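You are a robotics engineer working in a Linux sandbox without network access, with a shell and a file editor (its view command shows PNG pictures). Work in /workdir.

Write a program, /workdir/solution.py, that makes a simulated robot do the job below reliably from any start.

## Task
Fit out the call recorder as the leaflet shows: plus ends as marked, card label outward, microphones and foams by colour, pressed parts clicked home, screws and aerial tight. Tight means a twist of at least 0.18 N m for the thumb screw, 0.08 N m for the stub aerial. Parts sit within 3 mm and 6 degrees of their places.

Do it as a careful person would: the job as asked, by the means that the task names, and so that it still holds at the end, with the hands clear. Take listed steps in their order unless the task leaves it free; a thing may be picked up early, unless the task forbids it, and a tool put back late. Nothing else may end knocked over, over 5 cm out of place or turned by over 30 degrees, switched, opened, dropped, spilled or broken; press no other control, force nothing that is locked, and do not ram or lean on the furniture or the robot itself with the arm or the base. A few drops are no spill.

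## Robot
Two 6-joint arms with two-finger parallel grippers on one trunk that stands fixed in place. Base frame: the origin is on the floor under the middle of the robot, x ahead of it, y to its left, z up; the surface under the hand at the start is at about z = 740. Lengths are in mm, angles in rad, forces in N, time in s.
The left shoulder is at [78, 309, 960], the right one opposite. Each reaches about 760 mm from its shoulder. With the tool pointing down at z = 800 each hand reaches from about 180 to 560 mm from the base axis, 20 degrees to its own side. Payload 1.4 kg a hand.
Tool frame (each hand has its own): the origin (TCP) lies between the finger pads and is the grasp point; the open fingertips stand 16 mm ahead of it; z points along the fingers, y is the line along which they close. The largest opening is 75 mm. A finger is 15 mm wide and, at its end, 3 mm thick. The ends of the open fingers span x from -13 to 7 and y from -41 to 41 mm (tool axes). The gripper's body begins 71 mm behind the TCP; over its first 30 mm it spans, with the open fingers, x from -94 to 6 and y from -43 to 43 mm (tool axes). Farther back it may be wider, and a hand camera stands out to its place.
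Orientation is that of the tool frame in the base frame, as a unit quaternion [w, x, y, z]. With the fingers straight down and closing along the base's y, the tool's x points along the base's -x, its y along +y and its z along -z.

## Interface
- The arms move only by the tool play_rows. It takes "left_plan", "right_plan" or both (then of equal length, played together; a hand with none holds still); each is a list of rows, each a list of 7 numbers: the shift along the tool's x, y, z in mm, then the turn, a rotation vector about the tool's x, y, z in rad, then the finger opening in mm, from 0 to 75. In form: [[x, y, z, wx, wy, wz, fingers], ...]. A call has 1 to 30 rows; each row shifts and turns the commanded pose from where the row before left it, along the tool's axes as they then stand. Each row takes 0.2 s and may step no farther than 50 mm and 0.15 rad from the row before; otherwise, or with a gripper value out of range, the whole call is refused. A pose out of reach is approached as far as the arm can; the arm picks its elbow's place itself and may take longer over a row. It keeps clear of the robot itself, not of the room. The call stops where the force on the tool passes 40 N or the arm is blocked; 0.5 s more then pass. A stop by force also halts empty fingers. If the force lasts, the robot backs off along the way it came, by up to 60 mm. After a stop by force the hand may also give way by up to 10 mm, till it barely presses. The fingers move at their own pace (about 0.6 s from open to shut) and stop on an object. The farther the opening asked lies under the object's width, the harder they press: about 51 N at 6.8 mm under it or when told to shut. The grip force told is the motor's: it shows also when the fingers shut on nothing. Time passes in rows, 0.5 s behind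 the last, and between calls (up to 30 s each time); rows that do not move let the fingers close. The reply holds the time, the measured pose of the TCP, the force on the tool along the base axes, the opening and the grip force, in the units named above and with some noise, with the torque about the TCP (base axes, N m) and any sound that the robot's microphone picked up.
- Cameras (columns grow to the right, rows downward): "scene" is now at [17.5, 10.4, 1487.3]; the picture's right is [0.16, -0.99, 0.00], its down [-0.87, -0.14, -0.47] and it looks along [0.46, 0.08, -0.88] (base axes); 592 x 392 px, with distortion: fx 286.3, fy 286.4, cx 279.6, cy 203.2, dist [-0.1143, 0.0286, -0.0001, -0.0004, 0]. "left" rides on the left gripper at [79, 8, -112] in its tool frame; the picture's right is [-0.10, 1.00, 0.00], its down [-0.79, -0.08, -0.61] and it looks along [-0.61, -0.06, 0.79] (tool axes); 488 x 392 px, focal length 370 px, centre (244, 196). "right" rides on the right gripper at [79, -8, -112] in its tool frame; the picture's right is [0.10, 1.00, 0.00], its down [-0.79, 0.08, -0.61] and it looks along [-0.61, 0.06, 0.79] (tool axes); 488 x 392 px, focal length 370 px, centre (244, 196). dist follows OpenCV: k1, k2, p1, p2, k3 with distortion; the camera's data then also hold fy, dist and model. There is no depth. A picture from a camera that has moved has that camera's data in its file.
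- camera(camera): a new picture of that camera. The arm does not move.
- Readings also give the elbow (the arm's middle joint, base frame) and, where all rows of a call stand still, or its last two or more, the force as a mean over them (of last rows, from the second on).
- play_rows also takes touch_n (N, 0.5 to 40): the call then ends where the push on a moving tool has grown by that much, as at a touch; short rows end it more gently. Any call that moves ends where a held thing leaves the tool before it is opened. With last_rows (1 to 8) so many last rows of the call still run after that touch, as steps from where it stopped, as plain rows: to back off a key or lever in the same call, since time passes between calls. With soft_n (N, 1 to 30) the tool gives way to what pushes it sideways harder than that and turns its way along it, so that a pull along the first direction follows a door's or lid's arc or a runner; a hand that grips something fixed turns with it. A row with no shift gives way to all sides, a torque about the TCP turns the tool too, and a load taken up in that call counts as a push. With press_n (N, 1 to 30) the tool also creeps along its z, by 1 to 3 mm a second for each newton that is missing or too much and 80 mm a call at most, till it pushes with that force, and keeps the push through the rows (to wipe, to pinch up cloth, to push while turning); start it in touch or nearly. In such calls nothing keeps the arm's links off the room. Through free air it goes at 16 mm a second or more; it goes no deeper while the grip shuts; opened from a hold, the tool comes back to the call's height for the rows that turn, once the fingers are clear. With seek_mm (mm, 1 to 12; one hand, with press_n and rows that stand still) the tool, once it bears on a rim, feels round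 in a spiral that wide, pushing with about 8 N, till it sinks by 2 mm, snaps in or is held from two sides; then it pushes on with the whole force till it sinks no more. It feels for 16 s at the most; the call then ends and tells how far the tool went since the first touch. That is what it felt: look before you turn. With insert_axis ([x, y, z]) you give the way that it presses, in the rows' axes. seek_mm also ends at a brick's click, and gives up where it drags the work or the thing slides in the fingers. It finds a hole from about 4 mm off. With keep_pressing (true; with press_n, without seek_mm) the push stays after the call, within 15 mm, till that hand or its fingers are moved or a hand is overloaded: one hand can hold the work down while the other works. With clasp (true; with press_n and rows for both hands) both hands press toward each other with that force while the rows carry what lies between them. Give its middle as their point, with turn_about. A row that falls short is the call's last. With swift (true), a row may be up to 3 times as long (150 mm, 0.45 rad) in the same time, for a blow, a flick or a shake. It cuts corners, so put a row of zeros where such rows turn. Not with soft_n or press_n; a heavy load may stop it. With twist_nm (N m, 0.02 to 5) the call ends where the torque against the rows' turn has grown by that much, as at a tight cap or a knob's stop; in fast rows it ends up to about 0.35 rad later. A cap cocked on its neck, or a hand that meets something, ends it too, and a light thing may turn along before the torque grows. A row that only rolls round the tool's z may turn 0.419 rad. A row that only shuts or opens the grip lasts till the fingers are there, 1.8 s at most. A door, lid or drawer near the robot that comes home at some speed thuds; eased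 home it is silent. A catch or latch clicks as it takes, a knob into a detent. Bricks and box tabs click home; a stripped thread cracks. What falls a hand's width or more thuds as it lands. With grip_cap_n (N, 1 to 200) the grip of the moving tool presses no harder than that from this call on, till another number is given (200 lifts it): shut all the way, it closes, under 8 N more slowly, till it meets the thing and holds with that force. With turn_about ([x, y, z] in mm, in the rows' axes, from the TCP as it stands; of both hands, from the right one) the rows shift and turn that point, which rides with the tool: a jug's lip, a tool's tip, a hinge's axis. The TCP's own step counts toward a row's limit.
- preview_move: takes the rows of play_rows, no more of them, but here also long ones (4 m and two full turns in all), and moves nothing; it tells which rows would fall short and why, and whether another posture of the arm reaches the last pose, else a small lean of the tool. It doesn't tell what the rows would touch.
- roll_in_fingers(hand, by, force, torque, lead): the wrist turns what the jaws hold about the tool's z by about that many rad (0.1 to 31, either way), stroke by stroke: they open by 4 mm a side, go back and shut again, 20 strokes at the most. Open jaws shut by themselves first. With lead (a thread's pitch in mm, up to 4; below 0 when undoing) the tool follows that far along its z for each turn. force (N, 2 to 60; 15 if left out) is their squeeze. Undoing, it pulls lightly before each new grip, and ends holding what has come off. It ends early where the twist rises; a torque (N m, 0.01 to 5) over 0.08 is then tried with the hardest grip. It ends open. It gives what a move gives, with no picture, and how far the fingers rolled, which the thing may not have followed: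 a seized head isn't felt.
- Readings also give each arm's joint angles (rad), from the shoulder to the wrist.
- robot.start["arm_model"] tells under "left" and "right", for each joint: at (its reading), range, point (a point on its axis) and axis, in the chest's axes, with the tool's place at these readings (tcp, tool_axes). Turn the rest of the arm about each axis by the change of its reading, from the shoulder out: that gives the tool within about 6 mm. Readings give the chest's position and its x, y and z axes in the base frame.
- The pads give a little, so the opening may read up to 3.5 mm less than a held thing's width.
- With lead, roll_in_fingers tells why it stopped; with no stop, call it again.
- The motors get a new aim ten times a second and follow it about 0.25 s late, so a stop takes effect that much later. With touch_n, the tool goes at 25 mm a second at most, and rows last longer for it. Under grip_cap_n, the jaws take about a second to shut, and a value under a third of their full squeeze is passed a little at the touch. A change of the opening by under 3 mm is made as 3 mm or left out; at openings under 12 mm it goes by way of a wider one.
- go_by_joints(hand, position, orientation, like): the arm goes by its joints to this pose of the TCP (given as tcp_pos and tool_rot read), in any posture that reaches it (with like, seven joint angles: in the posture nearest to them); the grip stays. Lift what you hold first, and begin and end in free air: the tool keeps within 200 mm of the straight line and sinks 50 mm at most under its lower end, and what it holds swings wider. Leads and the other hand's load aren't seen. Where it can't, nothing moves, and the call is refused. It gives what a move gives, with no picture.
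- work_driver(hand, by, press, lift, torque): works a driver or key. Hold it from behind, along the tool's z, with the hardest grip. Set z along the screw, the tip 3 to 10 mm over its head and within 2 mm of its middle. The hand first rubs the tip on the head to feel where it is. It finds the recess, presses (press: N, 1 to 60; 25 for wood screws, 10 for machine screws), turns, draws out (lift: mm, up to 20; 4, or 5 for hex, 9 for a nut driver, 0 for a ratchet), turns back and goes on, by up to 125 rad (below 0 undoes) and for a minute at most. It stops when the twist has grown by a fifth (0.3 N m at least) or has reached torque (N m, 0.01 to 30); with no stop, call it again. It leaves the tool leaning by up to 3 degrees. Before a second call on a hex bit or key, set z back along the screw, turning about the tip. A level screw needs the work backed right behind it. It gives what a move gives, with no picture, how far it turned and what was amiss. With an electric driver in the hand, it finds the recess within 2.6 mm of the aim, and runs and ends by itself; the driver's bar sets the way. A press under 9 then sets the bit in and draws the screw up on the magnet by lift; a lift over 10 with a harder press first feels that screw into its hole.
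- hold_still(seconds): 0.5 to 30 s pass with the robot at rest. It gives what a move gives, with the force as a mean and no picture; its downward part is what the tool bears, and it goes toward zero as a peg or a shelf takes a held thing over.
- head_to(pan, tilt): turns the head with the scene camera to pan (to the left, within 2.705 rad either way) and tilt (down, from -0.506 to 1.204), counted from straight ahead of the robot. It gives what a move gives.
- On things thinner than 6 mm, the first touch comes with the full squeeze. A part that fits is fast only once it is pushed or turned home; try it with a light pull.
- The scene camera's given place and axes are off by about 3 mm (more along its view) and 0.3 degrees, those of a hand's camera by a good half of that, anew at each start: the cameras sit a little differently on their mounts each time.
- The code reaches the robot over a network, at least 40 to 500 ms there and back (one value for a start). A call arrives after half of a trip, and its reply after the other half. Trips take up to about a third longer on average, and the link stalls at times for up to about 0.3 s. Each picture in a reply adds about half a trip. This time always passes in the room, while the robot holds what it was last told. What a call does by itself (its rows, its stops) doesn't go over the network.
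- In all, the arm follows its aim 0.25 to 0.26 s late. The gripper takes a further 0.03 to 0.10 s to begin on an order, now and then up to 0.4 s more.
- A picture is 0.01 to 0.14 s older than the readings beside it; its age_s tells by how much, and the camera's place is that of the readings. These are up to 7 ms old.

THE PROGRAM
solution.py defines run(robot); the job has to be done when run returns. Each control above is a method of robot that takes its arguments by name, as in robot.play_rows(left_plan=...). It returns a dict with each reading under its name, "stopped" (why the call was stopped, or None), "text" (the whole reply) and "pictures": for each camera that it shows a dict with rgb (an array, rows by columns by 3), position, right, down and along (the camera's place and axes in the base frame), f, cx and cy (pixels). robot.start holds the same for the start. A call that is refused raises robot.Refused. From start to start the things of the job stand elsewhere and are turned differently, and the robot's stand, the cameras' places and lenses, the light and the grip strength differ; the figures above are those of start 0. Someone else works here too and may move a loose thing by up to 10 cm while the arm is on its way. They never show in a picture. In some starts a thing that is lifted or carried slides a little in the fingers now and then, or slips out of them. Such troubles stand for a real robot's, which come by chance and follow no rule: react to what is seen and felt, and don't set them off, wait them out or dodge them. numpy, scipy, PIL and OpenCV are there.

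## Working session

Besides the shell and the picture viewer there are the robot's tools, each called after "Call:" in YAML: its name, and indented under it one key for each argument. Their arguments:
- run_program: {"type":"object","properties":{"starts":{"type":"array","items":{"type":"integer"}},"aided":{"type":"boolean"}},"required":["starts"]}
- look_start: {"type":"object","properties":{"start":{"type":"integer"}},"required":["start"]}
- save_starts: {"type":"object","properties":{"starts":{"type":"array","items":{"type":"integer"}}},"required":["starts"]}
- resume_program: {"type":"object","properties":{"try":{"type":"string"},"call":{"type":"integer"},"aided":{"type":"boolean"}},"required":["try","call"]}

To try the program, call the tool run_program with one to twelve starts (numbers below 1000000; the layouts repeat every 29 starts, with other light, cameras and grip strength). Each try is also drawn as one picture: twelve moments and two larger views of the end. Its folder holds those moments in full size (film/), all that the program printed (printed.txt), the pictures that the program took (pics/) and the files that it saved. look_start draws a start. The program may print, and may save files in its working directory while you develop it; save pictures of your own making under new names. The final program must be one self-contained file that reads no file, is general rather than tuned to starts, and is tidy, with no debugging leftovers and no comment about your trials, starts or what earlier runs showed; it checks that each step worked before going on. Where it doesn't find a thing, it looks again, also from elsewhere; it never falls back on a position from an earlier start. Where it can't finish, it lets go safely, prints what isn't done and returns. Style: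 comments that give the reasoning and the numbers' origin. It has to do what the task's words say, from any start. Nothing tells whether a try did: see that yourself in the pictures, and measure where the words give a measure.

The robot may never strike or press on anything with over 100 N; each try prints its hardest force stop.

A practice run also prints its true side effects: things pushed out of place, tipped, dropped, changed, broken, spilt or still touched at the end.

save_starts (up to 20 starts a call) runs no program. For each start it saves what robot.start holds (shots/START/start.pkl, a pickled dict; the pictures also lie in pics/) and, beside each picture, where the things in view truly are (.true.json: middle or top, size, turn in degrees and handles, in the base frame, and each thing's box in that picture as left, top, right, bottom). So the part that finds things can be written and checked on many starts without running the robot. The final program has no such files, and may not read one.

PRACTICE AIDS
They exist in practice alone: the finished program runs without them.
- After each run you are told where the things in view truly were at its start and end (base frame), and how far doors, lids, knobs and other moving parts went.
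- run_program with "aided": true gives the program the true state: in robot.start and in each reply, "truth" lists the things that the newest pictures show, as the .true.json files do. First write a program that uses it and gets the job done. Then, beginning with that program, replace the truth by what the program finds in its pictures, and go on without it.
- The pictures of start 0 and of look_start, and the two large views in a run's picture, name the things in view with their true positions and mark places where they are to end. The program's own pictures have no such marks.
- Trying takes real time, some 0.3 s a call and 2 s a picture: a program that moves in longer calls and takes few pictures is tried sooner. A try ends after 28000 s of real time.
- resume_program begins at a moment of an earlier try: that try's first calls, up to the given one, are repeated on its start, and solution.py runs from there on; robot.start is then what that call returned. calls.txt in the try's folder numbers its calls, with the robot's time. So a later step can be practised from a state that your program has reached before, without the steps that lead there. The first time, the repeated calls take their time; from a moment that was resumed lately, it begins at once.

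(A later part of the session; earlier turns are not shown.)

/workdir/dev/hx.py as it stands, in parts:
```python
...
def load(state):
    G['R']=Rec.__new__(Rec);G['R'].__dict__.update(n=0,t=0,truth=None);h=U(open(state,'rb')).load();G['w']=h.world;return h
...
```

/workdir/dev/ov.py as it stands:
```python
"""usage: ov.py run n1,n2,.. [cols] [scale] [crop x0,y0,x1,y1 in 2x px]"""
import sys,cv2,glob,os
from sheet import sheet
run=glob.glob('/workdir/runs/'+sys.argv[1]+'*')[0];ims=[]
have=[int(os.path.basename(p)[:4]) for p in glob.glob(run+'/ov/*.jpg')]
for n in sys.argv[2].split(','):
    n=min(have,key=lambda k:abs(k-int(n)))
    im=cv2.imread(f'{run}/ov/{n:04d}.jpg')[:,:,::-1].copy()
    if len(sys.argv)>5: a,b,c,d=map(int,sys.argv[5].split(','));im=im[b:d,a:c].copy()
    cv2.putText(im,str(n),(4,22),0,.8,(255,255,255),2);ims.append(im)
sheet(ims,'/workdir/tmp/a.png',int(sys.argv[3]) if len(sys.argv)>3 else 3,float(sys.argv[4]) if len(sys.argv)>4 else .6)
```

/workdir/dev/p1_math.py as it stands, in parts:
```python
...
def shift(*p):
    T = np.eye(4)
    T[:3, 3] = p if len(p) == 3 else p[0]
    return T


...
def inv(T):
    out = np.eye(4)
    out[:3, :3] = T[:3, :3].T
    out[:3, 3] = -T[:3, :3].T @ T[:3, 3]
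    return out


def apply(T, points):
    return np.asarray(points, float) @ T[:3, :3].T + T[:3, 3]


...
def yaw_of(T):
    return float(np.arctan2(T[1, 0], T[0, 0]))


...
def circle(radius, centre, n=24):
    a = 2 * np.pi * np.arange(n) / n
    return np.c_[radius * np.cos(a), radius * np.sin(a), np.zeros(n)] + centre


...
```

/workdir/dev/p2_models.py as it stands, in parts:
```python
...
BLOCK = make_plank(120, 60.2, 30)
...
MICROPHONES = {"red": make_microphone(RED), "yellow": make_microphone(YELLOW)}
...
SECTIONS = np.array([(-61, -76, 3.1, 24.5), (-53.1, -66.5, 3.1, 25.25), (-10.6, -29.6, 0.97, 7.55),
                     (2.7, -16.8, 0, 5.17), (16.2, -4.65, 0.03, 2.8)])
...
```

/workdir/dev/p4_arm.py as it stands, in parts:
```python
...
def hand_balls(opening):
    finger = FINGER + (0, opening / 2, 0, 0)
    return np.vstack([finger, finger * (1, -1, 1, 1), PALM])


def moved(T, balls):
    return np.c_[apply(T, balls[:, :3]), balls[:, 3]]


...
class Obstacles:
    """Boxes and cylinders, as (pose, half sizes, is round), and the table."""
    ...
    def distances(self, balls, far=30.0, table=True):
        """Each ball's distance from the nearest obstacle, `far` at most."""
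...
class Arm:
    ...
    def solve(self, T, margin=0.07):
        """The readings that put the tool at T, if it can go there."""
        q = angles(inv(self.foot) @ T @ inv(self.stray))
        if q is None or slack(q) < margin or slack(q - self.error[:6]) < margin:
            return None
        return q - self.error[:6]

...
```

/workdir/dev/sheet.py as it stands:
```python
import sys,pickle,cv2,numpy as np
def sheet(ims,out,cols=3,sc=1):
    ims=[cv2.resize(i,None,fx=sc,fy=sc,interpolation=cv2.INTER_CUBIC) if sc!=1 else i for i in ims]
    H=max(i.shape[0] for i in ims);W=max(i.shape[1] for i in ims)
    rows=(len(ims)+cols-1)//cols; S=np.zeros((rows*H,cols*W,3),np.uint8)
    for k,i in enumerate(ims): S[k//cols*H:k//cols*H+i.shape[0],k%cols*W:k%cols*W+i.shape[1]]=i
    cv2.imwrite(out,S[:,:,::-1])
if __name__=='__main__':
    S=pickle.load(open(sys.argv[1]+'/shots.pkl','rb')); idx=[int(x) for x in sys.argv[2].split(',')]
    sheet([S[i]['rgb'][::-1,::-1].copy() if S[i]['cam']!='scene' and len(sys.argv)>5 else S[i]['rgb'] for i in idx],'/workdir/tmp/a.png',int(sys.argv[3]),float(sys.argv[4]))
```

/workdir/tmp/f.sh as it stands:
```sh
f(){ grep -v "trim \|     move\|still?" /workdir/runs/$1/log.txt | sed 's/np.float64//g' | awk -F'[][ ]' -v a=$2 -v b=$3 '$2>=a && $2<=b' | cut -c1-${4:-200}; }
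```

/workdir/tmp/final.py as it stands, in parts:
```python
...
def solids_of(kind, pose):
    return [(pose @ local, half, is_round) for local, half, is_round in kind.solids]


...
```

```bash
cd /workdir && cat > tmp/c2.py <<'E'
import sys,glob,os; sys.path.insert(0,'/workdir/dev')
import pickle,numpy as np
from p8_job import *
np.set_printoptions(precision=1,suppress=True,linewidth=200)
for run in sys.argv[1:]:
  last=None
  for p in sorted(glob.glob(f'/workdir/runs/{run}/ov/*.pkl')):
    d=pickle.load(open(p,'rb'))
    s=''
    for k,nm in (('block','block'),('board','board'),('leaflet','leaflet')):
        T=d['things'].get(k)
        s+=f" {k} "+('none' if T is None else f"{(T[:2,3]/10).round()*10} {round(np.degrees(yaw_of(T))/10)*10}")
    if s!=last: print(run,os.path.basename(p),s)
    last=s
E
python tmp/c2.py 025_start64 025_start68 025_start66 025_start60 | head -50; PYTHONPATH=dev:$PYTHONPATH python dev/ov.py 025_start64 6 1 0.8; cp tmp/a.png tmp/b.png;  PYTHONPATH=dev:$PYTHONPATH python dev/ov.py 025_start68 6 1 0.8
```

```text
025_start64 0006.pkl  block [510. -70.] 90 board [520. 470.] 90 leaflet [780. 200.] 0
025_start64 0009.pkl  block [510. -70.] 90 board [530. 470.] -90 leaflet [780. 200.] 0
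025_start64 0017.pkl  block [520. -70.] 90 board [530. 470.] -90 leaflet [790. 200.] 0
025_start64 0020.pkl  block [520. -80.] 90 board [530. 470.] -90 leaflet [790. 200.] 0
025_start64 0023.pkl  block [520. -70.] 90 board [530. 470.] -90 leaflet [790. 200.] 0
025_start64 0066.pkl  block [520. -80.] 90 board [530. 470.] -90 leaflet [790. 200.] 0
025_start64 0083.pkl  block [520. -80.] 90 board [530. 460.] -90 leaflet [790. 200.] 0
025_start64 0109.pkl  block [520. -80.] 90 board [530. 470.] -90 leaflet [790. 200.] 0
025_start64 0123.pkl  block [520. -80.] 90 board [530. 460.] -90 leaflet [790. 200.] 0
025_start64 0232.pkl  block [510. -80.] 90 board [530. 460.] -90 leaflet [790. 190.] 0
025_start64 1358.pkl  block [510. -90.] 90 board [530. 460.] -90 leaflet [790. 190.] 0
025_start64 1384.pkl  block [510. -80.] 90 board [530. 460.] -90 leaflet [790. 190.] 0
025_start68 0006.pkl  block [ 510. -180.] 90 board [520. 360.] 90 leaflet [790. -20.] 0
025_start68 0010.pkl  block [ 510. -180.] 90 board [520. 360.] -90 leaflet [790. -20.] 0
025_start68 0019.pkl  block [ 510. -180.] 90 board [520. 360.] -90 leaflet [800. -20.] 0
025_start68 0520.pkl  block [ 510. -180.] 90 board [520. 360.] -90 leaflet [790. -20.] 0
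025_start66 0006.pkl  block [ 500. -170.] 90 board [520. 350.] 90 leaflet [770. -30.] 0
025_start66 0009.pkl  block [ 500. -180.] 90 board [520. 350.] -90 leaflet [770. -30.] 0
025_start66 0020.pkl  block [ 510. -180.] 90 board [520. 350.] -90 leaflet [770. -40.] 0
025_start66 0026.pkl  block [ 500. -180.] 90 board [520. 350.] -90 leaflet [770. -40.] 0
025_start66 0149.pkl  block [ 500. -180.] 90 board [510. 350.] -90 leaflet [770. -40.] 0
025_start60 0006.pkl  block [ 520. -440.] 70 board [470. 120.] 90 leaflet [ 750. -180.] 10
025_start60 0010.pkl  block [ 520. -440.] 70 board [470. 120.] -90 leaflet [ 750. -180.] 10
025_start60 0022.pkl  block [ 530. -440.] 70 board [470. 120.] -90 leaflet [ 750. -180.] 10
025_start60 0036.pkl  block [ 520. -440.] 70 board [470. 120.] -90 leaflet [ 750. -180.] 10
025_start60 0042.pkl  block [ 530. -440.] 70 board [470. 120.] -90 leaflet [ 750. -180.] 10
025_start60 0137.pkl  block [ 520. -440.] 70 board [470. 120.] -90 leaflet [ 750. -180.] 10
025_start60 0239.pkl  block [ 530. -440.] 70 board [470. 120.] -90 leaflet [ 750. -180.] 10
025_start60 0264.pkl  block [ 520. -440.] 70 board [470. 120.] -90 leaflet [ 750. -180.] 10
```

View /workdir/tmp/b.png

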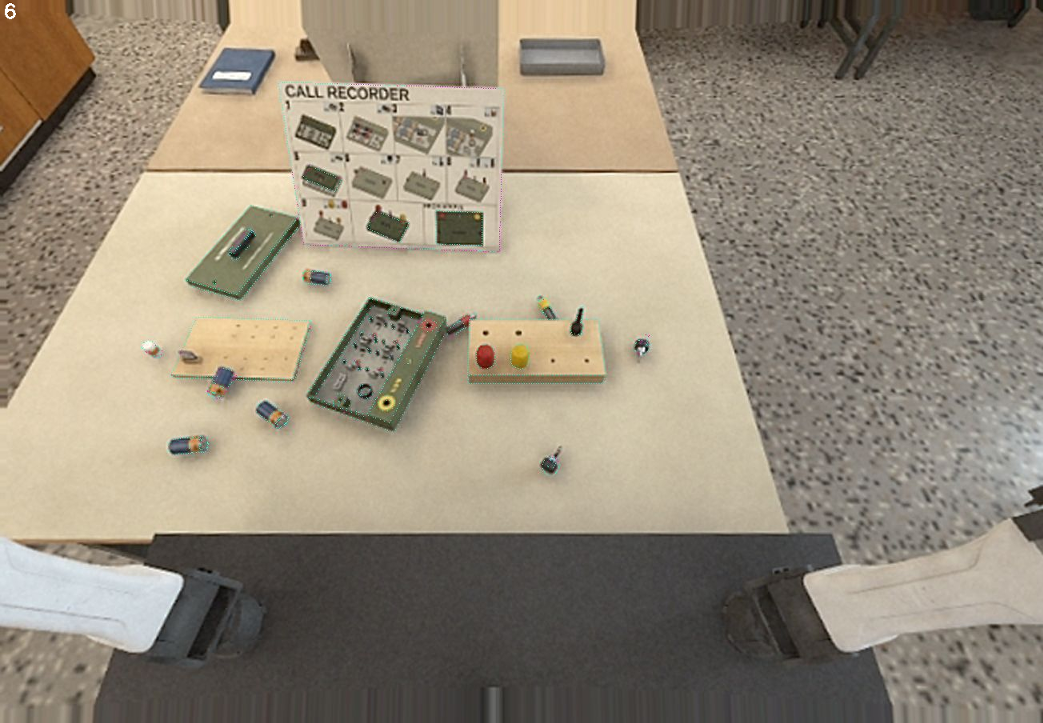

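View /workdir/tmp/a.png

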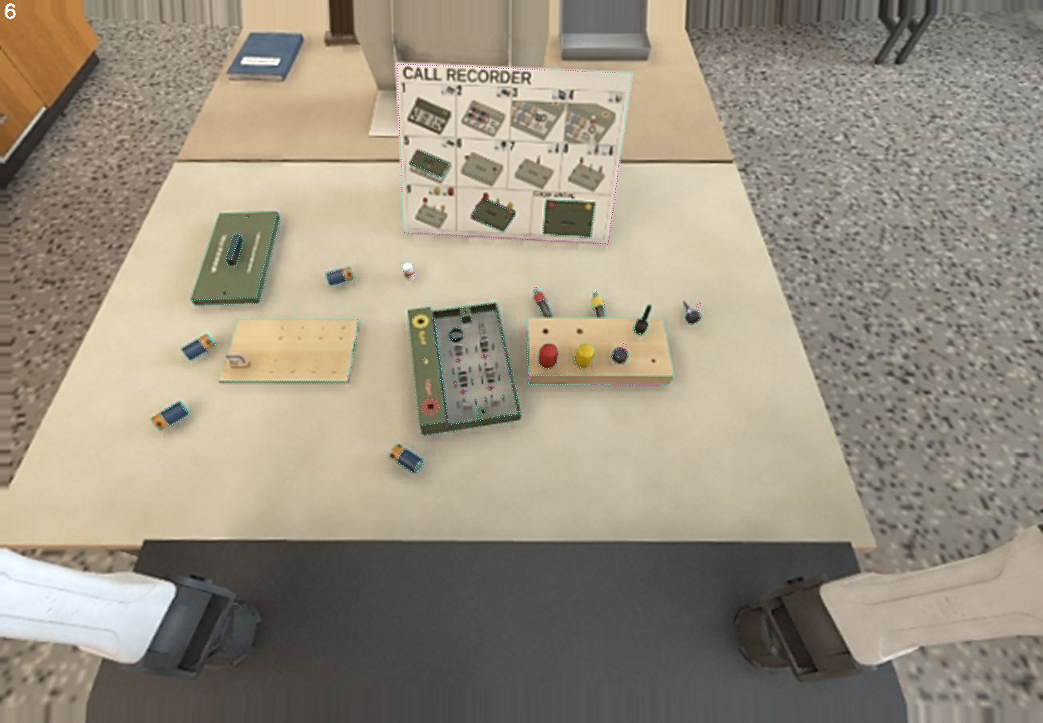

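```bash
cd /workdir && cat > tmp/c3.py <<'E'
import sys,glob,os; sys.path.insert(0,'/workdir/dev')
import pickle,numpy as np
from hx import *
np.set_printoptions(precision=1,suppress=True,linewidth=200)
d=pickle.load(open('runs/025_start68/ov/0979.pkl','rb'))
h=load('runs/025_start68/state/0969.pkl');w=h.world;arm=w.arms[1]
T=d['pose']@inv(d['mounts'][1]);print(T, d['widths'])
B=d['things']['block'];print(B[:3,3],[t for t in d['truth'] if 'block' in t['name']])
print('mic',d['things']['red microphone'][:3,3])
T2=shift(0,0,-6)@T
q=arm.solve(T2,0.0);print(q)
ob=Obstacles(solids_of(BLOCK,B))
balls=arm.balls(q,hand_balls(40));D=ob.distances(balls,far=100,table=False)
for k in np.argsort(D)[:8]: print(k,len(balls),D[k],apply(inv(T2),balls[k,:3]),balls[k,3],balls[k,:3])
print('block top corners in tool',apply(inv(T2)@B,np.array([(x,y,30) for x in(-120,120) for y in (-60,60)])))
n=T2[2,:3];print('up in tool',n,'top plane offset',T2[2,3]-770)
for name in ('red foam','yellow foam'): print(name,apply(inv(T2)@d['things'][name],np.array([0,0,40.])))
E
python tmp/c3.py; ls runs/025_start68/film | head -20; grep -n "def __init__\|def \|class " dev/p3_vision.py
```

```text
[[  -0.6   -0.8    0.3  605.4]
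 [  -0.7    0.7    0.4 -103.9]
 [  -0.5    0.    -0.9  776.9]
 [   0.     0.     0.     1. ]] [75.0, 37.8]
[ 512.7 -178.1  739.9] [{'name': 'drilled block', 'centre': [510.0, -175.0, 759.0], 'size': [240.0, 120.0, 38.0], 'yaw': -90.0, 'tilt': 0, 'foot_top_z': [740.0, 778.0]}]
mic [649.9 -72.8 751.5]
[ 0.3  1.2 -0.7 -0.9  0.3  0.5]
18 180 8.626746123155431 [ 3.4 23.7 -6. ] 3.0461654135338345 [583.7 -92.9 774.8]
13 180 10.064513608458345 [ 3.7 22.9  0. ] 2.72812030075188 [585.9 -91.4 769.3]
23 180 10.21118017770093 [  2.7  24.8 -13. ] 3.7296235294117643 [581.1 -94.2 781.3]
9 180 12.136509323788832 [ 4.  22.4  5. ] 2.3805555555555555 [587.6 -90.2 764.8]
17 180 13.262018111433374 [-3.  23.7 -6. ] 3.0461654135338345 [587.4 -88.7 777.8]
5 180 14.169082695476384 [ 4.5 22.  10. ] 1.936111111111111 [589.2 -89.  760.1]
12 180 14.180463806210874 [-3.1 22.9  0. ] 2.72812030075188 [589.8 -86.9 772.5]
28 180 14.62258344082296 [  1.2  26.7 -21. ] 5.1950352941176465 [578.1 -94.9 789. ]
block top corners in tool [[ 149.  -101.7  -79.3]
 [ 218.1  -10.5 -115.7]
 [ -11.2   54.4    7.6]
 [  57.8  145.5  -28.7]]
up in tool [-0.5  0.  -0.9] top plane offset 0.9408054125151466
red foam [ 42.8 105.6 -66.5]
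yellow foam [ 83.   66.6 -88.2]
00_0s.png
01_57s.png
02_98s.png
03_181s.png
04_287s.png
05_441s.png
06_610s.png
07_837s.png
08_1037s.png
09_1277s.png
10_1496s.png
11_1769s.png
10:class View:
13:    def __init__(self, rgb, f, centre, pose):
21:    def develop(self, gain):
25:    def pixels(self, local):
28:    def project(self, points):
31:    def rays(self, uv):
35:    def at_height(self, uv, z):
39:    def window(self, mesh, pose, margin):
46:class Drawing:
50:    def __init__(self, view, items, window=None):
67:    def add(self, mesh, local, owner):
94:    def read(self, layer, uv):
98:def pixel(image, uv):
103:def sample(image, uv):
108:def likeness(seen, wanted, level, shiny):
117:class Outline:
121:    def __init__(self, view, items, index, margin=12, most=450):
162:    def slide(self, reach, best=3):
177:    def search(self, reach):
193:    def offsets(self, local):
196:    def match(self, offsets, blur):
203:    def support(self, offsets):
212:def settle(outline, place, x, prior, blurs):
232:def fit(view, moving, others, centre, cov):
239:    def place(x):
242:    def outline(x, margin=12):
280:def misfit(rgb, paint, blur=0.06):
291:class Clues:
295:    def __init__(self, view, items, play):
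305:    def explain(self, items, window=None):
318:    def copy(self):
323:    def maps(self, kind):
327:    def weigh(self, kind, maps, attitude, centres, stride=1):
```

View /workdir/runs/025_start68/film.png

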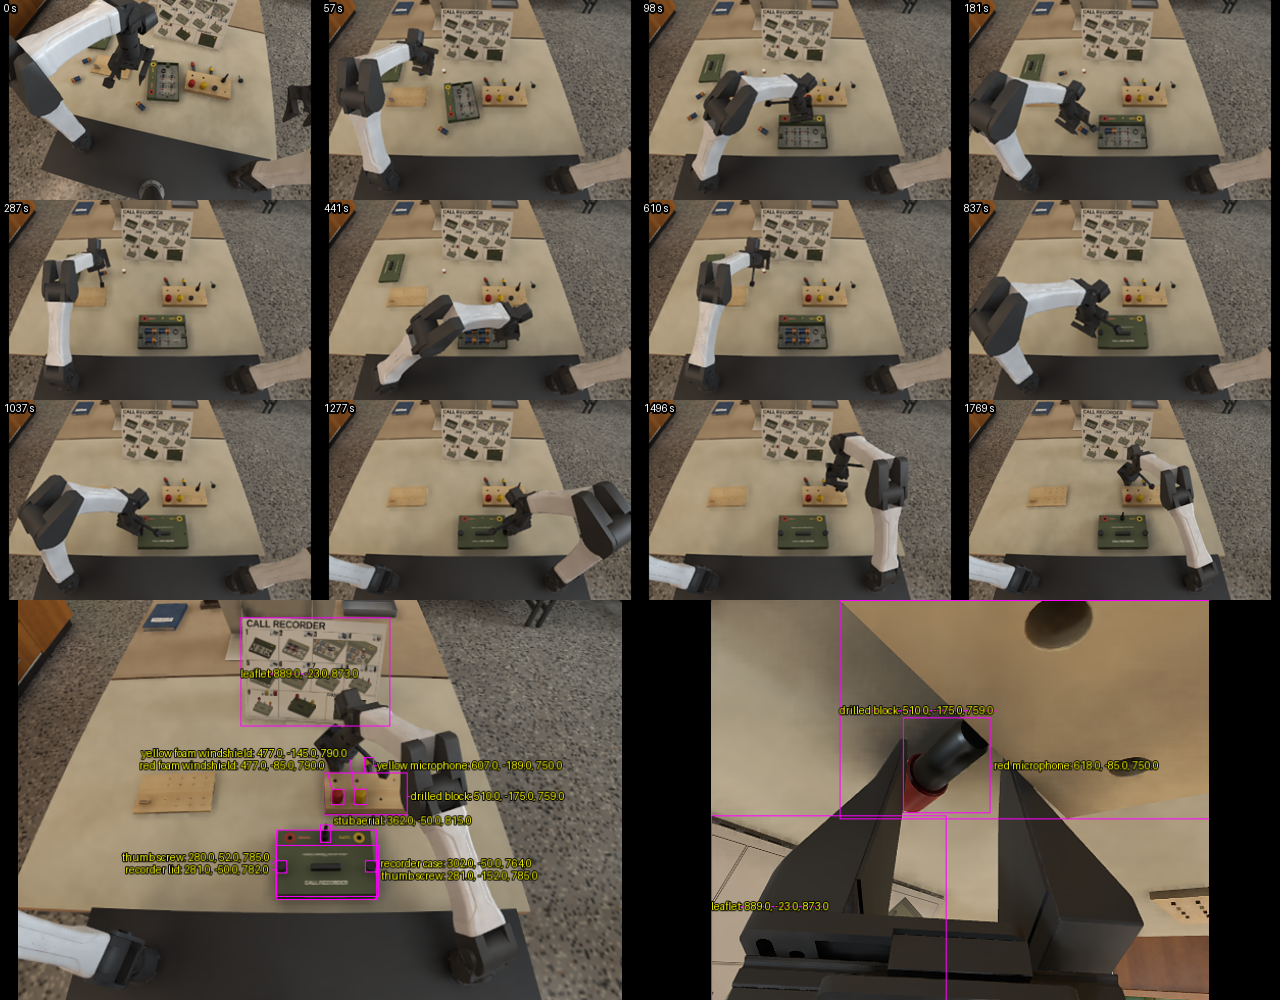

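```bash
cd /workdir && sed -n 1,280p dev/p3_vision.py
```

```text
from p2_models import *

# ------------------------------------------------------------------ vision
# Things are found by drawing their models into a picture and moving them till
# the drawn edges lie on the picture's edges.
# Brightness and two colour differences; colour weighs more as shading spares it.
OPPONENT = np.float32([[0.33, 0.34, 0.33], [0.9, -0.9, 0], [0.4, 0.4, -0.8]])


class View:
    """A picture as a pinhole camera at `pose` (x right, y down, z along) sees it."""

    def __init__(self, rgb, f, centre, pose):
        self.rgb, self.f, self.centre, self.pose = rgb, f, np.array(centre, float), pose
        self.size = np.array(rgb.shape[1::-1])
        self.raw, self.tones = rgb, rgb @ OPPONENT.T
        self.robot = []     # (mesh, pose in the camera's frame) of robot parts in view
        self.blind = np.zeros(rgb.shape[:2], np.uint8)      # pixels that tell nothing
        self.table = self.blind == 0                        # pixels with the table behind them

    def develop(self, gain):
        self.rgb = self.raw * gain
        self.tones = self.rgb @ OPPONENT.T

    def pixels(self, local):
        return self.f * local[..., :2] / np.maximum(local[..., 2:], 1.0) + self.centre

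    def project(self, points):
        return self.pixels(apply(inv(self.pose), points))

    def rays(self, uv):
        uv = (np.asarray(uv, float) - self.centre) / self.f
        return np.concatenate([uv, np.ones_like(uv[..., :1])], -1) @ self.pose[:3, :3].T

    def at_height(self, uv, z):
        d = self.rays(uv)
        return self.pose[:3, 3] + d * (z - self.pose[2, 3]) / np.minimum(d[..., 2:], -1e-3)

    def window(self, mesh, pose, margin):
        """Corners of the part of the picture that holds this mesh."""
        uv = self.project(apply(pose, mesh.points))
        low = np.clip(uv.min(0) - margin, 0, self.size - 2).astype(int)
        return low, np.clip(uv.max(0) + margin + 1, low + 2, self.size).astype(int)


class Drawing:
    """What a view would show of items = [(mesh, pose), ...] and the robot.
    owner is the item's index, -1 for the table and -2 for the robot."""

    def __init__(self, view, items, window=None):
        self.low, high = window or (np.zeros(2, int), view.size)
        shape = tuple((high - self.low)[::-1])
        self.f = view.f
        self.centre = view.centre - self.low
        self.near = np.zeros(shape, np.float32)     # 1 / depth
        self.owner = np.full(shape, -1, np.int16)
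        self.rgb = np.empty(shape + (3,), np.float32)
        self.rgb[:] = PAINTS[MAT]
        self.paint = np.full(shape, MAT, np.uint8)
        self.up = view.pose[2, :3]
        back = inv(view.pose)
        for k, (mesh, pose) in enumerate(items):
            self.add(mesh, back @ pose, k)
        for mesh, local in view.robot:
            self.add(mesh, local, -2)

    def add(self, mesh, local, owner):
        P = apply(local, mesh.points)
        N = mesh.normal @ local[:3, :3].T
        first = mesh.start[:-1]
        away = (N * P[first]).sum(1)
        uv = self.f * P[:, :2] / np.maximum(P[:, 2:], 5.0) + self.centre
        size = self.near.shape[::-1]
        low = np.clip(np.floor(np.minimum.reduceat(uv, first)), 0, size).astype(int)
        high = np.clip(np.ceil(np.maximum.reduceat(uv, first)) + 1, 0, size).astype(int)
        shown = (away < -1e-3) & (high > low).all(1) & (np.minimum.reduceat(P[:, 2], first) > 5)
        colour = PAINTS[mesh.colour] * (0.64 + 0.36 * N @ self.up)[:, None]    # the light comes from above
        for k in np.flatnonzero(shown):
            (u0, v0), (u1, v1) = low[k], high[k]
            mask = np.zeros((v1 - v0, u1 - u0), np.uint8)
            corners = (uv[mesh.start[k]:mesh.start[k + 1]] - low[k]) * 16
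            cv2.fillConvexPoly(mask, np.rint(corners).astype(np.int32), 1, shift=4)
            a, b, c = N[k] / away[k]
            near = ((np.arange(u0, u1) - self.centre[0]) * (a / self.f)
                    + ((np.arange(v0, v1) - self.centre[1]) * (b / self.f) + c)[:, None])
            near = np.minimum(near, 1 / P[mesh.start[k]:mesh.start[k + 1], 2].min())
            area = np.s_[v0:v1, u0:u1]
            wins = (mask > 0) & (near > self.near[area])
            self.near[area][wins] = near[wins]
            self.owner[area][wins] = owner
            self.rgb[area][wins] = colour[k]
            self.paint[area][wins] = mesh.colour[k]

    def read(self, layer, uv):
        return pixel(layer, uv - self.low)


def pixel(image, uv):
    uv = np.clip(np.rint(uv).astype(int), 0, np.array(image.shape[1::-1]) - 1)
    return image[uv[..., 1], uv[..., 0]]


def sample(image, uv):
    uv = uv.astype(np.float32)
    return cv2.remap(image, uv[..., 0], uv[..., 1], cv2.INTER_LINEAR, borderMode=cv2.BORDER_REPLICATE)


def likeness(seen, wanted, level, shiny):
    """0..1: how well colour steps `seen` match the steps `wanted` where the picture has the
    brightness `level`. Steel mirrors the room, so at its `shiny` edges any step will do."""
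    size, due = np.linalg.norm(seen, axis=-1), np.linalg.norm(wanted, axis=-1)
    cos = np.where(shiny, 0.9, (seen * wanted).sum(-1) / (size * due + 1e-6))
    strong = size ** 2 / (size ** 2 + (0.16 * due + 0.03 * level + 2) ** 2)
    return strong * np.maximum(cos, 0) ** 2


class Outline:
    """Points on the edges of items[index] that a view should show, each with
    the colour step that is to be expected across it."""

    def __init__(self, view, items, index, margin=12, most=450):
        self.view = view
        mesh, pose = items[index]
        local = inv(view.pose) @ pose
        P = apply(local, mesh.points)
        front = (mesh.normal @ local[:3, :3].T * P[mesh.start[:-1]]).sum(1) < 0
        a, b = front[mesh.sides].T
        shown = ((a != b) | (mesh.sharp & a)) & (P[mesh.edge, 2].min(1) > 10)
        ends, uv = mesh.edge[shown], view.pixels(P)
        span = uv[ends[:, 1]] - uv[ends[:, 0]]
        length = np.clip(np.linalg.norm(span, axis=1), mesh.stub, 600) + 1e-6
        total = np.r_[0, np.cumsum(length)]
        along = np.arange(0.7, total[-1], np.clip(total[-1] / 1500, 1.5, 3))
        k = np.searchsorted(total, along) - 1
        share = ((along - total[k]) / length[k])[:, None]
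        self.normal = unit(span[k]) @ [[0, 1], [-1, 0]]
        self.shiny = (mesh.colour[mesh.sides[shown][k]] == STEEL).all(1)
        self.points = (1 - share) * mesh.points[ends[k, 0]] + share * mesh.points[ends[k, 1]]
        seen = apply(local, self.points)
        self.uv = view.pixels(seen)

        drawing = Drawing(view, items, view.window(mesh, pose, margin + 4))
        across = self.uv[:, None] + self.normal[:, None] * np.array([-1.6, 1.6])[:, None]
        tones = drawing.read(drawing.rgb, across) @ OPPONENT.T
        # Shade can undo a small step in brightness, so there the colour counts the more.
        self.stress = np.ones((len(tones), 3), np.float32)
        self.stress[:, 0] = np.clip(np.abs(tones[:, 1, 0] - tones[:, 0, 0]) / (0.42 * tones[..., 0].mean(1)), 0.45, 1) ** 2
        self.step = (tones[:, 1] - tones[:, 0]) * self.stress
        self.stress[self.shiny], self.step[self.shiny] = 1, (40, 0, 0)
        owner = drawing.read(drawing.owner, across)
        hidden = cv2.dilate((drawing.owner == -2).astype(np.uint8), np.ones((5, 5), np.uint8))
        keep = np.flatnonzero(
            (drawing.read(drawing.near, across).min(1) * (seen[:, 2] - 2.5) < 1) & (owner == index).any(1)
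            & (np.linalg.norm(self.step, axis=1) > 12) & (drawing.read(hidden, self.uv) == 0)
            & ((self.uv > 3) & (self.uv < view.size - 4)).all(1) & (pixel(view.blind, self.uv) == 0))
        if len(keep) > most:
            keep = keep[np.linspace(0, len(keep) - 1, most).astype(int)]
        for name in ("shiny", "normal", "points", "uv", "step", "stress"):
            setattr(self, name, getattr(self, name)[keep])
        self.count = len(keep)

    def slide(self, reach, best=3):
        """The likeliest shifts in the picture, within `reach` px, of the outline as a whole."""
        pick = np.s_[::max(1, self.count // 160)]
        stride = 1.0 if reach <= 10 else 2.0
        line = np.arange(-reach, reach + 0.1, stride)
        shifts = np.stack(np.meshgrid(line, line), -1).reshape(-1, 2)
        soft = cv2.GaussianBlur(self.view.tones, (0, 0), 0.6 * stride)
        at = self.uv[pick] + shifts[:, None]
        a, b = (sample(soft, at + s * stride * self.normal[pick]) for s in (-1.1, 1.1))
        score = likeness((b - a) * self.stress[pick], self.step[pick], (a + b)[..., 0] / 2 * self.stress[pick, 0], self.shiny[pick])
        score = score.mean(1).reshape(len(line), -1)
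        peaks = np.flatnonzero(score >= cv2.dilate(score, np.ones((5, 5), np.uint8)))
        peaks = peaks[np.argsort(-score.ravel()[peaks])[:best]]
        return [(float(score.ravel()[k]), shifts[k]) for k in peaks]

    def search(self, reach):
        """Finds up to four edges across each point, to a fraction of a pixel."""
        s = np.arange(-reach - 1.5, reach + 1.6, 0.5)
        at = self.uv[:, None] + self.normal[:, None] * s[:, None]
        side = self.normal[:, None, ::-1] * (0.8, -0.8)
        line = sum(sample(self.view.tones, at + k * side) for k in (-1, 0, 1)) / 3 * self.stress[:, None]
        steps, s = line[:, 4:] - line[:, :-4], s[2:-2]
        shiny = self.shiny[:, None]
        rise = np.where(shiny, np.linalg.norm(steps, axis=-1), (steps * unit(self.step)[:, None]).sum(-1))
        left, mid, right = rise[:, :-2], rise[:, 1:-1], rise[:, 2:]
        quality = likeness(steps, self.step[:, None], line[:, 2:-2, 0], shiny)[:, 1:-1] * ((mid >= left) & (mid > right))
        exact = s[1:-1] + 0.25 * (right - left) / np.maximum(2 * mid - left - right, 1e-6)
        top = np.argsort(-quality, axis=1)[:, :4]
        self.quality = np.take_along_axis(quality, top, 1)
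        self.found = np.clip(np.take_along_axis(exact, top, 1), -reach - 1, reach + 1)

    def offsets(self, local):
        return ((self.view.pixels(apply(local, self.points)) - self.uv) * self.normal).sum(1)

    def match(self, offsets, blur):
        """Each point's miss in px and its weight, taking edges within about `blur` px."""
        miss = offsets[:, None] - self.found
        w = self.quality * np.exp(-0.5 * (miss / blur) ** 2)
        total = w.sum(1) + 1e-9
        return (w * miss).sum(1) / total, total / (total + 0.25)

    def support(self, offsets):
        """The share of the outline that lies on a fitting edge."""
        miss = offsets[:, None] - self.found
        return float((self.quality * np.exp(-0.5 * (miss / 1.1) ** 2)).max(1).mean())


STEPS = np.diag(np.repeat([1e-3, 1e-5], 3))       # for derivatives by differences


def settle(outline, place, x, prior, blurs):
    """Least squares on edges. place(x) is the outline's pose in the camera's
    frame; x is drawn toward zero with the information matrix `prior`.
    Returns x, the outline's support and the information that it adds."""
    for k, blur in enumerate(blurs):
        now = outline.offsets(place(x))
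        if k % 3 == 0:
            J = np.array([(outline.offsets(place(x + d)) - now) / d.sum() for d in STEPS]).T
        miss, weight = outline.match(now, blur)
        # Neighbouring points err together, so each counts for less than its own 0.3 px.
        weight = weight / (1.0 + blur ** 2)
        H = J.T @ (J * weight[:, None])
        x = x - np.linalg.solve(H + prior, J.T @ (weight * miss) + prior @ x)
    return x, outline.support(outline.offsets(place(x))), H


WIDE = (3.5, 3, 2.5, 2, 1.6, 1.3, 1, 1, 0.8)
NARROW = (1.5, 1.2, 1, 0.8, 0.7, 0.7)


def fit(view, moving, others, centre, cov):
    """Moves the first of the items `moving` about `centre` onto the picture's edges, given
    the covariance of that motion; the rest ride on it. Returns as settle()
    does, and the number of the outline's points; or None."""
    pose, back = moving[0][1], inv(view.pose)
    prior = np.linalg.inv(cov)

    def place(x):
        return back @ about(centre, x) @ pose

    def outline(x, margin=12):
        return Outline(view, [(mesh, about(centre, x) @ T) for mesh, T in moving] + others, 0, margin)

    first = outline(np.zeros(6))
    if first.count < 12:
        return None
    # First the outline is slid about as a whole, also turned a little round the line of sight.
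    middle = apply(pose, first.points).mean(0)
    J = np.array([(view.project(apply(about(centre, d), middle)) - view.project(middle)) / 1e-4
                  for d in np.eye(6) * 1e-4]).T
    reach = int(np.clip(3 * np.sqrt(np.linalg.eigvalsh(J @ cov @ J.T)[-1]), 4, 48))
    gain = cov @ J.T @ np.linalg.inv(J @ cov @ J.T + np.eye(2) * 0.25)
    ray = np.r_[0, 0, 0, unit(middle - view.pose[:3, 3])]
    roll = cov @ ray / np.sqrt(ray @ cov @ ray)
    roll -= gain @ J @ roll
    starts = []
    for k in (0, -1.3, 1.3) if abs(roll @ ray) * norm(first.uv.std(0)) > 2.5 else (0,):
        shape = outline(k * roll) if k else first
        if shape.count >= 12:
            starts += [(score * np.exp(-0.01 * (x @ prior @ x)), x) for score, d in shape.slide(reach, 2)
                       for x in [k * roll + gain @ d]]
    starts.sort(key=lambda s: -s[0])
    best = None
    for score, x in starts[:3]:
        if score < 0.75 * starts[0][0]:
            break
        for blurs, span in ((WIDE, 7), (WIDE[3:], 4), (NARROW, 3))[int(reach <= 8):]:
            shape = outline(x, span)
            if shape.count < 12:
                break
            shape.search(span)
            x, support, H = settle(shape, place, x, prior, blurs)
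        else:
            if best is None or support > best[1]:
                best = x, support, H, shape.count
    return best


def misfit(rgb, paint, blur=0.06):
```

```bash
cd /workdir && cat > tmp/c4.py <<'E'
import sys,glob,os; sys.path.insert(0,'/workdir/dev')
from hx import *
from sheet import sheet
ims=[]
for run,n in (('025_start68',976),('025_start68',979),('025_start64',1343),('025_start64',1367)):
    d=pickle.load(open(f'runs/{run}/ov/{n:04d}.pkl','rb'))
    im=cv2.resize(cv2.imdecode(d['raw'],1),None,fx=1.5,fy=1.5)
    B=d['things']['block']
    for z in (30,):
        c=np.array([(-120,-60.2,z),(120,-60.2,z),(120,60.2,z),(-120,60.2,z)])
        for a,b in zip(c,np.roll(c,1,0)):
            P=apply(inv(d['pose'])@B,a+(b-a)*np.linspace(0,1,100)[:,None]);P=P[P[:,2]>5]
            for u,v in (P[:,:2]/P[:,2:]*d['f']+d['centre'])*1.5:
                if abs(u)<5000 and abs(v)<5000: cv2.circle(im,(int(u),int(v)),2,(255,0,255),-1)
    ims.append(im)
sheet(ims,'/workdir/tmp/a.png',2,1)
E
python tmp/c4.py
```

```text
(no output)
```

View /workdir/tmp/a.png

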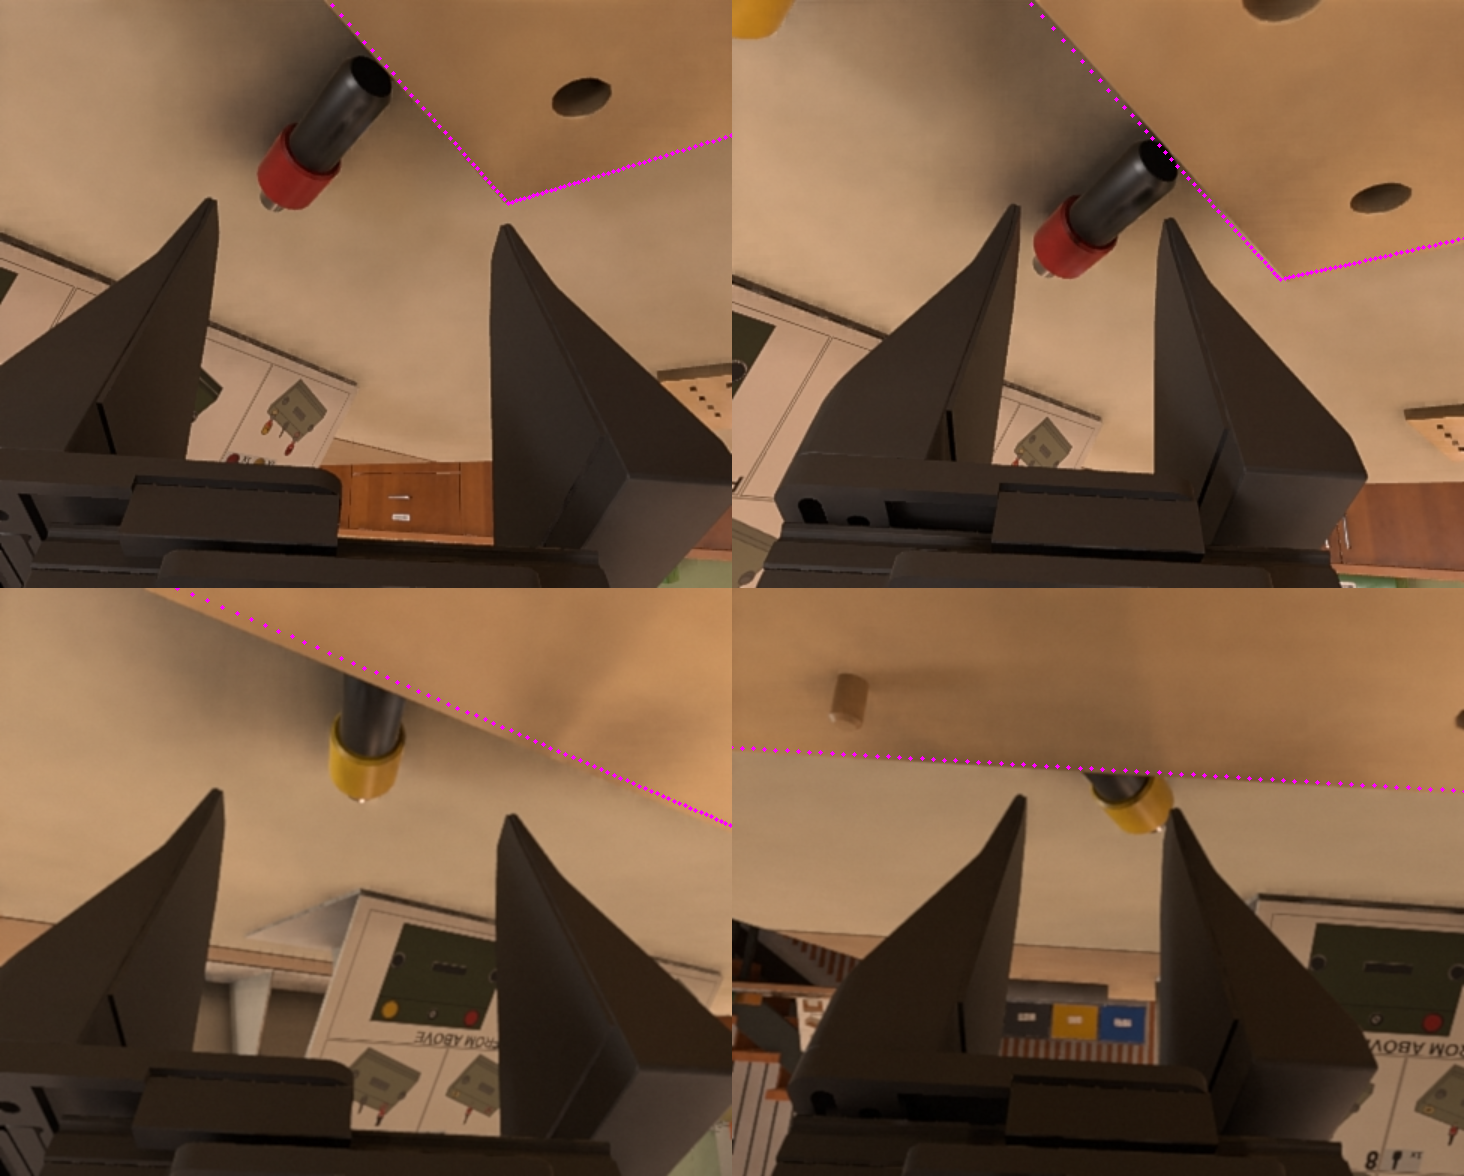

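```bash
cd /workdir && cat >> tmp/c3.py <<'E'
print('---')
M=d['things']['red microphone'];kind=MICROPHONES['red']
ob=Obstacles(solids_of(kind,M))
for h_ in (0,-3,-6,-10,-15,-25):
    T2=shift(0,0,h_)@T;balls=moved(T2,hand_balls(37.8));D=ob.distances(balls,far=100,table=False);k=D.argmin();print(h_,D[k],apply(inv(T2),balls[k,:3]),balls[k,:3])
print(inv(T)@M, kind.solids)
print(SECTIONS)
E
python tmp/c3.py | sed -n '/---/,$p'; sed 's/np.float64//g' runs/025_start68/log.txt | awk -F'[][ ]' '$2>=976 && $2<=982' | cut -c1-150; sed -n 128,194p dev/p2_models.py
```

```text
---
0 6.210826904563488 [ 4.9 20.4 14.8] [591.6 -88.5 761.7]
-3 3.665959510709781 [ 4.9 20.4 14.8] [591.6 -88.5 758.7]
-6 1.3528927688723726 [ 4.9 20.4 14.8] [591.6 -88.5 755.7]
-10 -1.0386501520033793 [ 4.9 20.4 14.8] [591.6 -88.5 751.7]
-15 -2.119261289204861 [ 4.5 20.9 10. ] [590.1 -89.7 751.1]
-25 -3.4096565493159696 [ 4.  21.3  5. ] [588.5 -90.9 745.8]
[[  0.4   0.4   0.8 -34.5]
 [ -0.   -0.9   0.5 -13.6]
 [  0.9  -0.2  -0.4  47.2]
 [  0.    0.    0.    1. ]] [(array([[1., 0., 0., 0.],
       [0., 1., 0., 0.],
       [0., 0., 1., 6.],
       [0., 0., 0., 1.]]), array([5., 5., 6.]), True), (array([[ 1.,  0.,  0.,  0.],
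       [ 0.,  1.,  0.,  0.],
       [ 0.,  0.,  1., 22.],
       [ 0.,  0.,  0.,  1.]]), array([10.5, 10.5, 10. ]), True), (array([[ 1. ,  0. ,  0. ,  0. ],
       [ 0. ,  1. ,  0. ,  0. ],
       [ 0. ,  0. ,  1. , 48.5],
       [ 0. ,  0. ,  0. ,  1. ]]), array([ 8. ,  8. , 16.5]), True)]
[[-61.  -76.    3.1  24.5]
 [-53.1 -66.5   3.1  25.2]
 [-10.6 -29.6   1.    7.5]
 [  2.7 -16.8   0.    5.2]
 [ 16.2  -4.7   0.    2.8]]
[976 1754] still? [-0.09 -0.06 -0.06  0.15 -0.25 -0.03]
[976 1754] look right [('red microphone', (0.58), (1.0))] ov/0976.jpg
[979 1757] still? [ 0.03  0.06 -0.06 -0.27  0.47 -0.65]
[979 1757] look right [('red microphone', (0.58), (0.99))] ov/0979.jpg
[980 1759]    trim [-5.11 -0.97 -6.09 -2.08 11.85 -2.55] [ 0.   -0.01  0.   -0.    0.   -0.  ]
[980 1759]      move [3 5] [17.84  3.93]
[981 1760]    trim [-4.34 -1.62 -5.44 -5.64  8.8  -4.97] [ 0.   -0.01  3.5  -0.   -0.36 -0.  ]
[981 1760]      move [3] [16.02]
[982 1761]    trim [-4.44 -1.69 -5.54 -5.95  9.15 -5.06] [ 0.   -0.01  7.   -0.   -0.36 -0.  ]
[982 1761]      move [3 6] [16.45  0.96]
def make_round(profile, colours, drums, rests, steel=None, twin=None):
    """A turned part, maybe with a steel end. Turned over about the height `twin`, it looks much the same."""
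    m = Mesh()
    m.lathe(profile, colours)
    if steel:
        m.lathe(steel, [STEEL] * len(steel) + [None])
    kind = Kind(m.done(), [drum(r, zs) for r, *zs in drums], rests, turns=0)
    kind.twin = twin and about(twin * Z, np.r_[0, 0, 0, 0, np.pi, 0])
    return kind


def make_microphone(colour):
    return make_round([(9.7, 12.2), (10.1, 12.6), (10.1, 31.4), (9.7, 31.8), (7.8, 31.8), (7.8, 63.5), (6.1, 65.2)],
                      [colour] * 5 + [BLACK] * 3, [(5, 0, 12), (10.5, 12, 32), (8, 32, 65)],
                      [(1.64, 10), (0, 20.6)], steel=[(4, 0), (4.9, 1), (4.9, 12.2)])


def make_foam(colour):
    kind = make_round([(13.5, 0), (15.9, 3), (15.9, 28.8), (13.2, 37), (7.5, 39.3), (2, 40)], [colour] * 7,
                      [(16, 0, 40)], [(0, None), (1.57, 16)], twin=19.5)
    kind.soft = True
    return kind


CASE, LID, LEAFLET, CARD = make_case(), make_lid(), make_leaflet(), make_card()
BLOCK = make_plank(120, 60.2, 30)
# The board has sixteen pegs and, at x = -78, the card's holder.
BOARD = make_plank(110, 65, 8.6, [((-93, -63), (-40, -30), (8.6, 21))] + [
    ((x - 3, x + 3), (y - 2, y + 2), (8.6, 13)) for x in (-23, 14, 51, 88) for y in (-46.7, -23.3, 23.3, 46.7)])
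CELL = make_round([(10.8, 0), (12.7, 0), (12.7, 31.6), (12.7, 47.4), (12.5, 48.1), (10.8, 48.1)],
                  [STEEL, BLUE, BLUE, ORANGE, BLUE, BLUE, STEEL], [(13, 0, 48.5)], [(1.571, 13), (0, None)], twin=24)
DRIER = make_round([(8.7, 0), (9.35, 0.7), (9.35, 9.1), (9.35, 20.9), (9.35, 29.3), (8.7, 30)],
                   [WHITE, WHITE, WHITE, ORANGE, WHITE, WHITE, WHITE], [(9.5, 0, 30)], [(0, None), (1.571, 9.5)])
SCREW = make_round([(11.4, 31.8), (12.75, 33.1), (12.75, 44.4), (11.4, 45.8)], [BLACK] * 5,
                   [(3, 0, 23), (6, 23, 32), (12.7, 32, 46)], [(1.571, 12.6), (1.26, 9), (np.pi, None), (0, 0)],
                   steel=[(1.7, 0), (2.7, 1.5), (2.7, 23), (6, 23), (6, 31.8)], twin=38.8)
SCREW_HEAD = 38.8 * Z
AERIAL = make_round([(10.4, 0), (10.4, 4.7), (10.4, 20), (4.4, 27), (4.4, 60.2), (3.4, 68.3)],
                    [BRASS, BRASS] + [BLACK] * 5, [(10.5, 0, 23), (4.5, 23, 69)], [(0, None), (1.571, 10.5), (1.71, 7.5)])
MICROPHONES = {"red": make_microphone(RED), "yellow": make_microphone(YELLOW)}
FOAMS = {"red": make_foam(RED), "yellow": make_foam(YELLOW)}

# A finger's sections: z, x of its far edge, y of its inner and outer faces. Its near face is at x = 6.2.
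SECTIONS = np.array([(-61, -76, 3.1, 24.5), (-53.1, -66.5, 3.1, 25.25), (-10.6, -29.6, 0.97, 7.55),
                     (2.7, -16.8, 0, 5.17), (16.2, -4.65, 0.03, 2.8)])


def make_finger(s):
    m = Mesh()
    m.loft([[(x, s * a, z), (6.2, s * a, z), (6.2, s * b, z), (x, s * b, z)][::s] for z, x, a, b in SECTIONS], [BLACK] * 6)
    return m.done()


def make_cover(*box):
    m = Mesh()
    m.box(*box, BLACK, sure=False)
    return m.done()


FINGERS = {s: make_finger(s) for s in (-1, 1)}
RACK, BODY = make_cover((-12, 6.5), (-31, 31), (-72, -61)), make_cover((-92, 4), (-43, 43), (-105, -71))


def hand_meshes(side, opening):
    """The fingers, the rack that the hand's camera sees on the outer one, and the gripper's body."""
    return [*((FINGERS[s], shift(0, s * opening / 2, 0)) for s in (-1, 1)),
            (RACK, shift(0, side * (opening / 2 - 6), 0)), (BODY, np.eye(4))]
```

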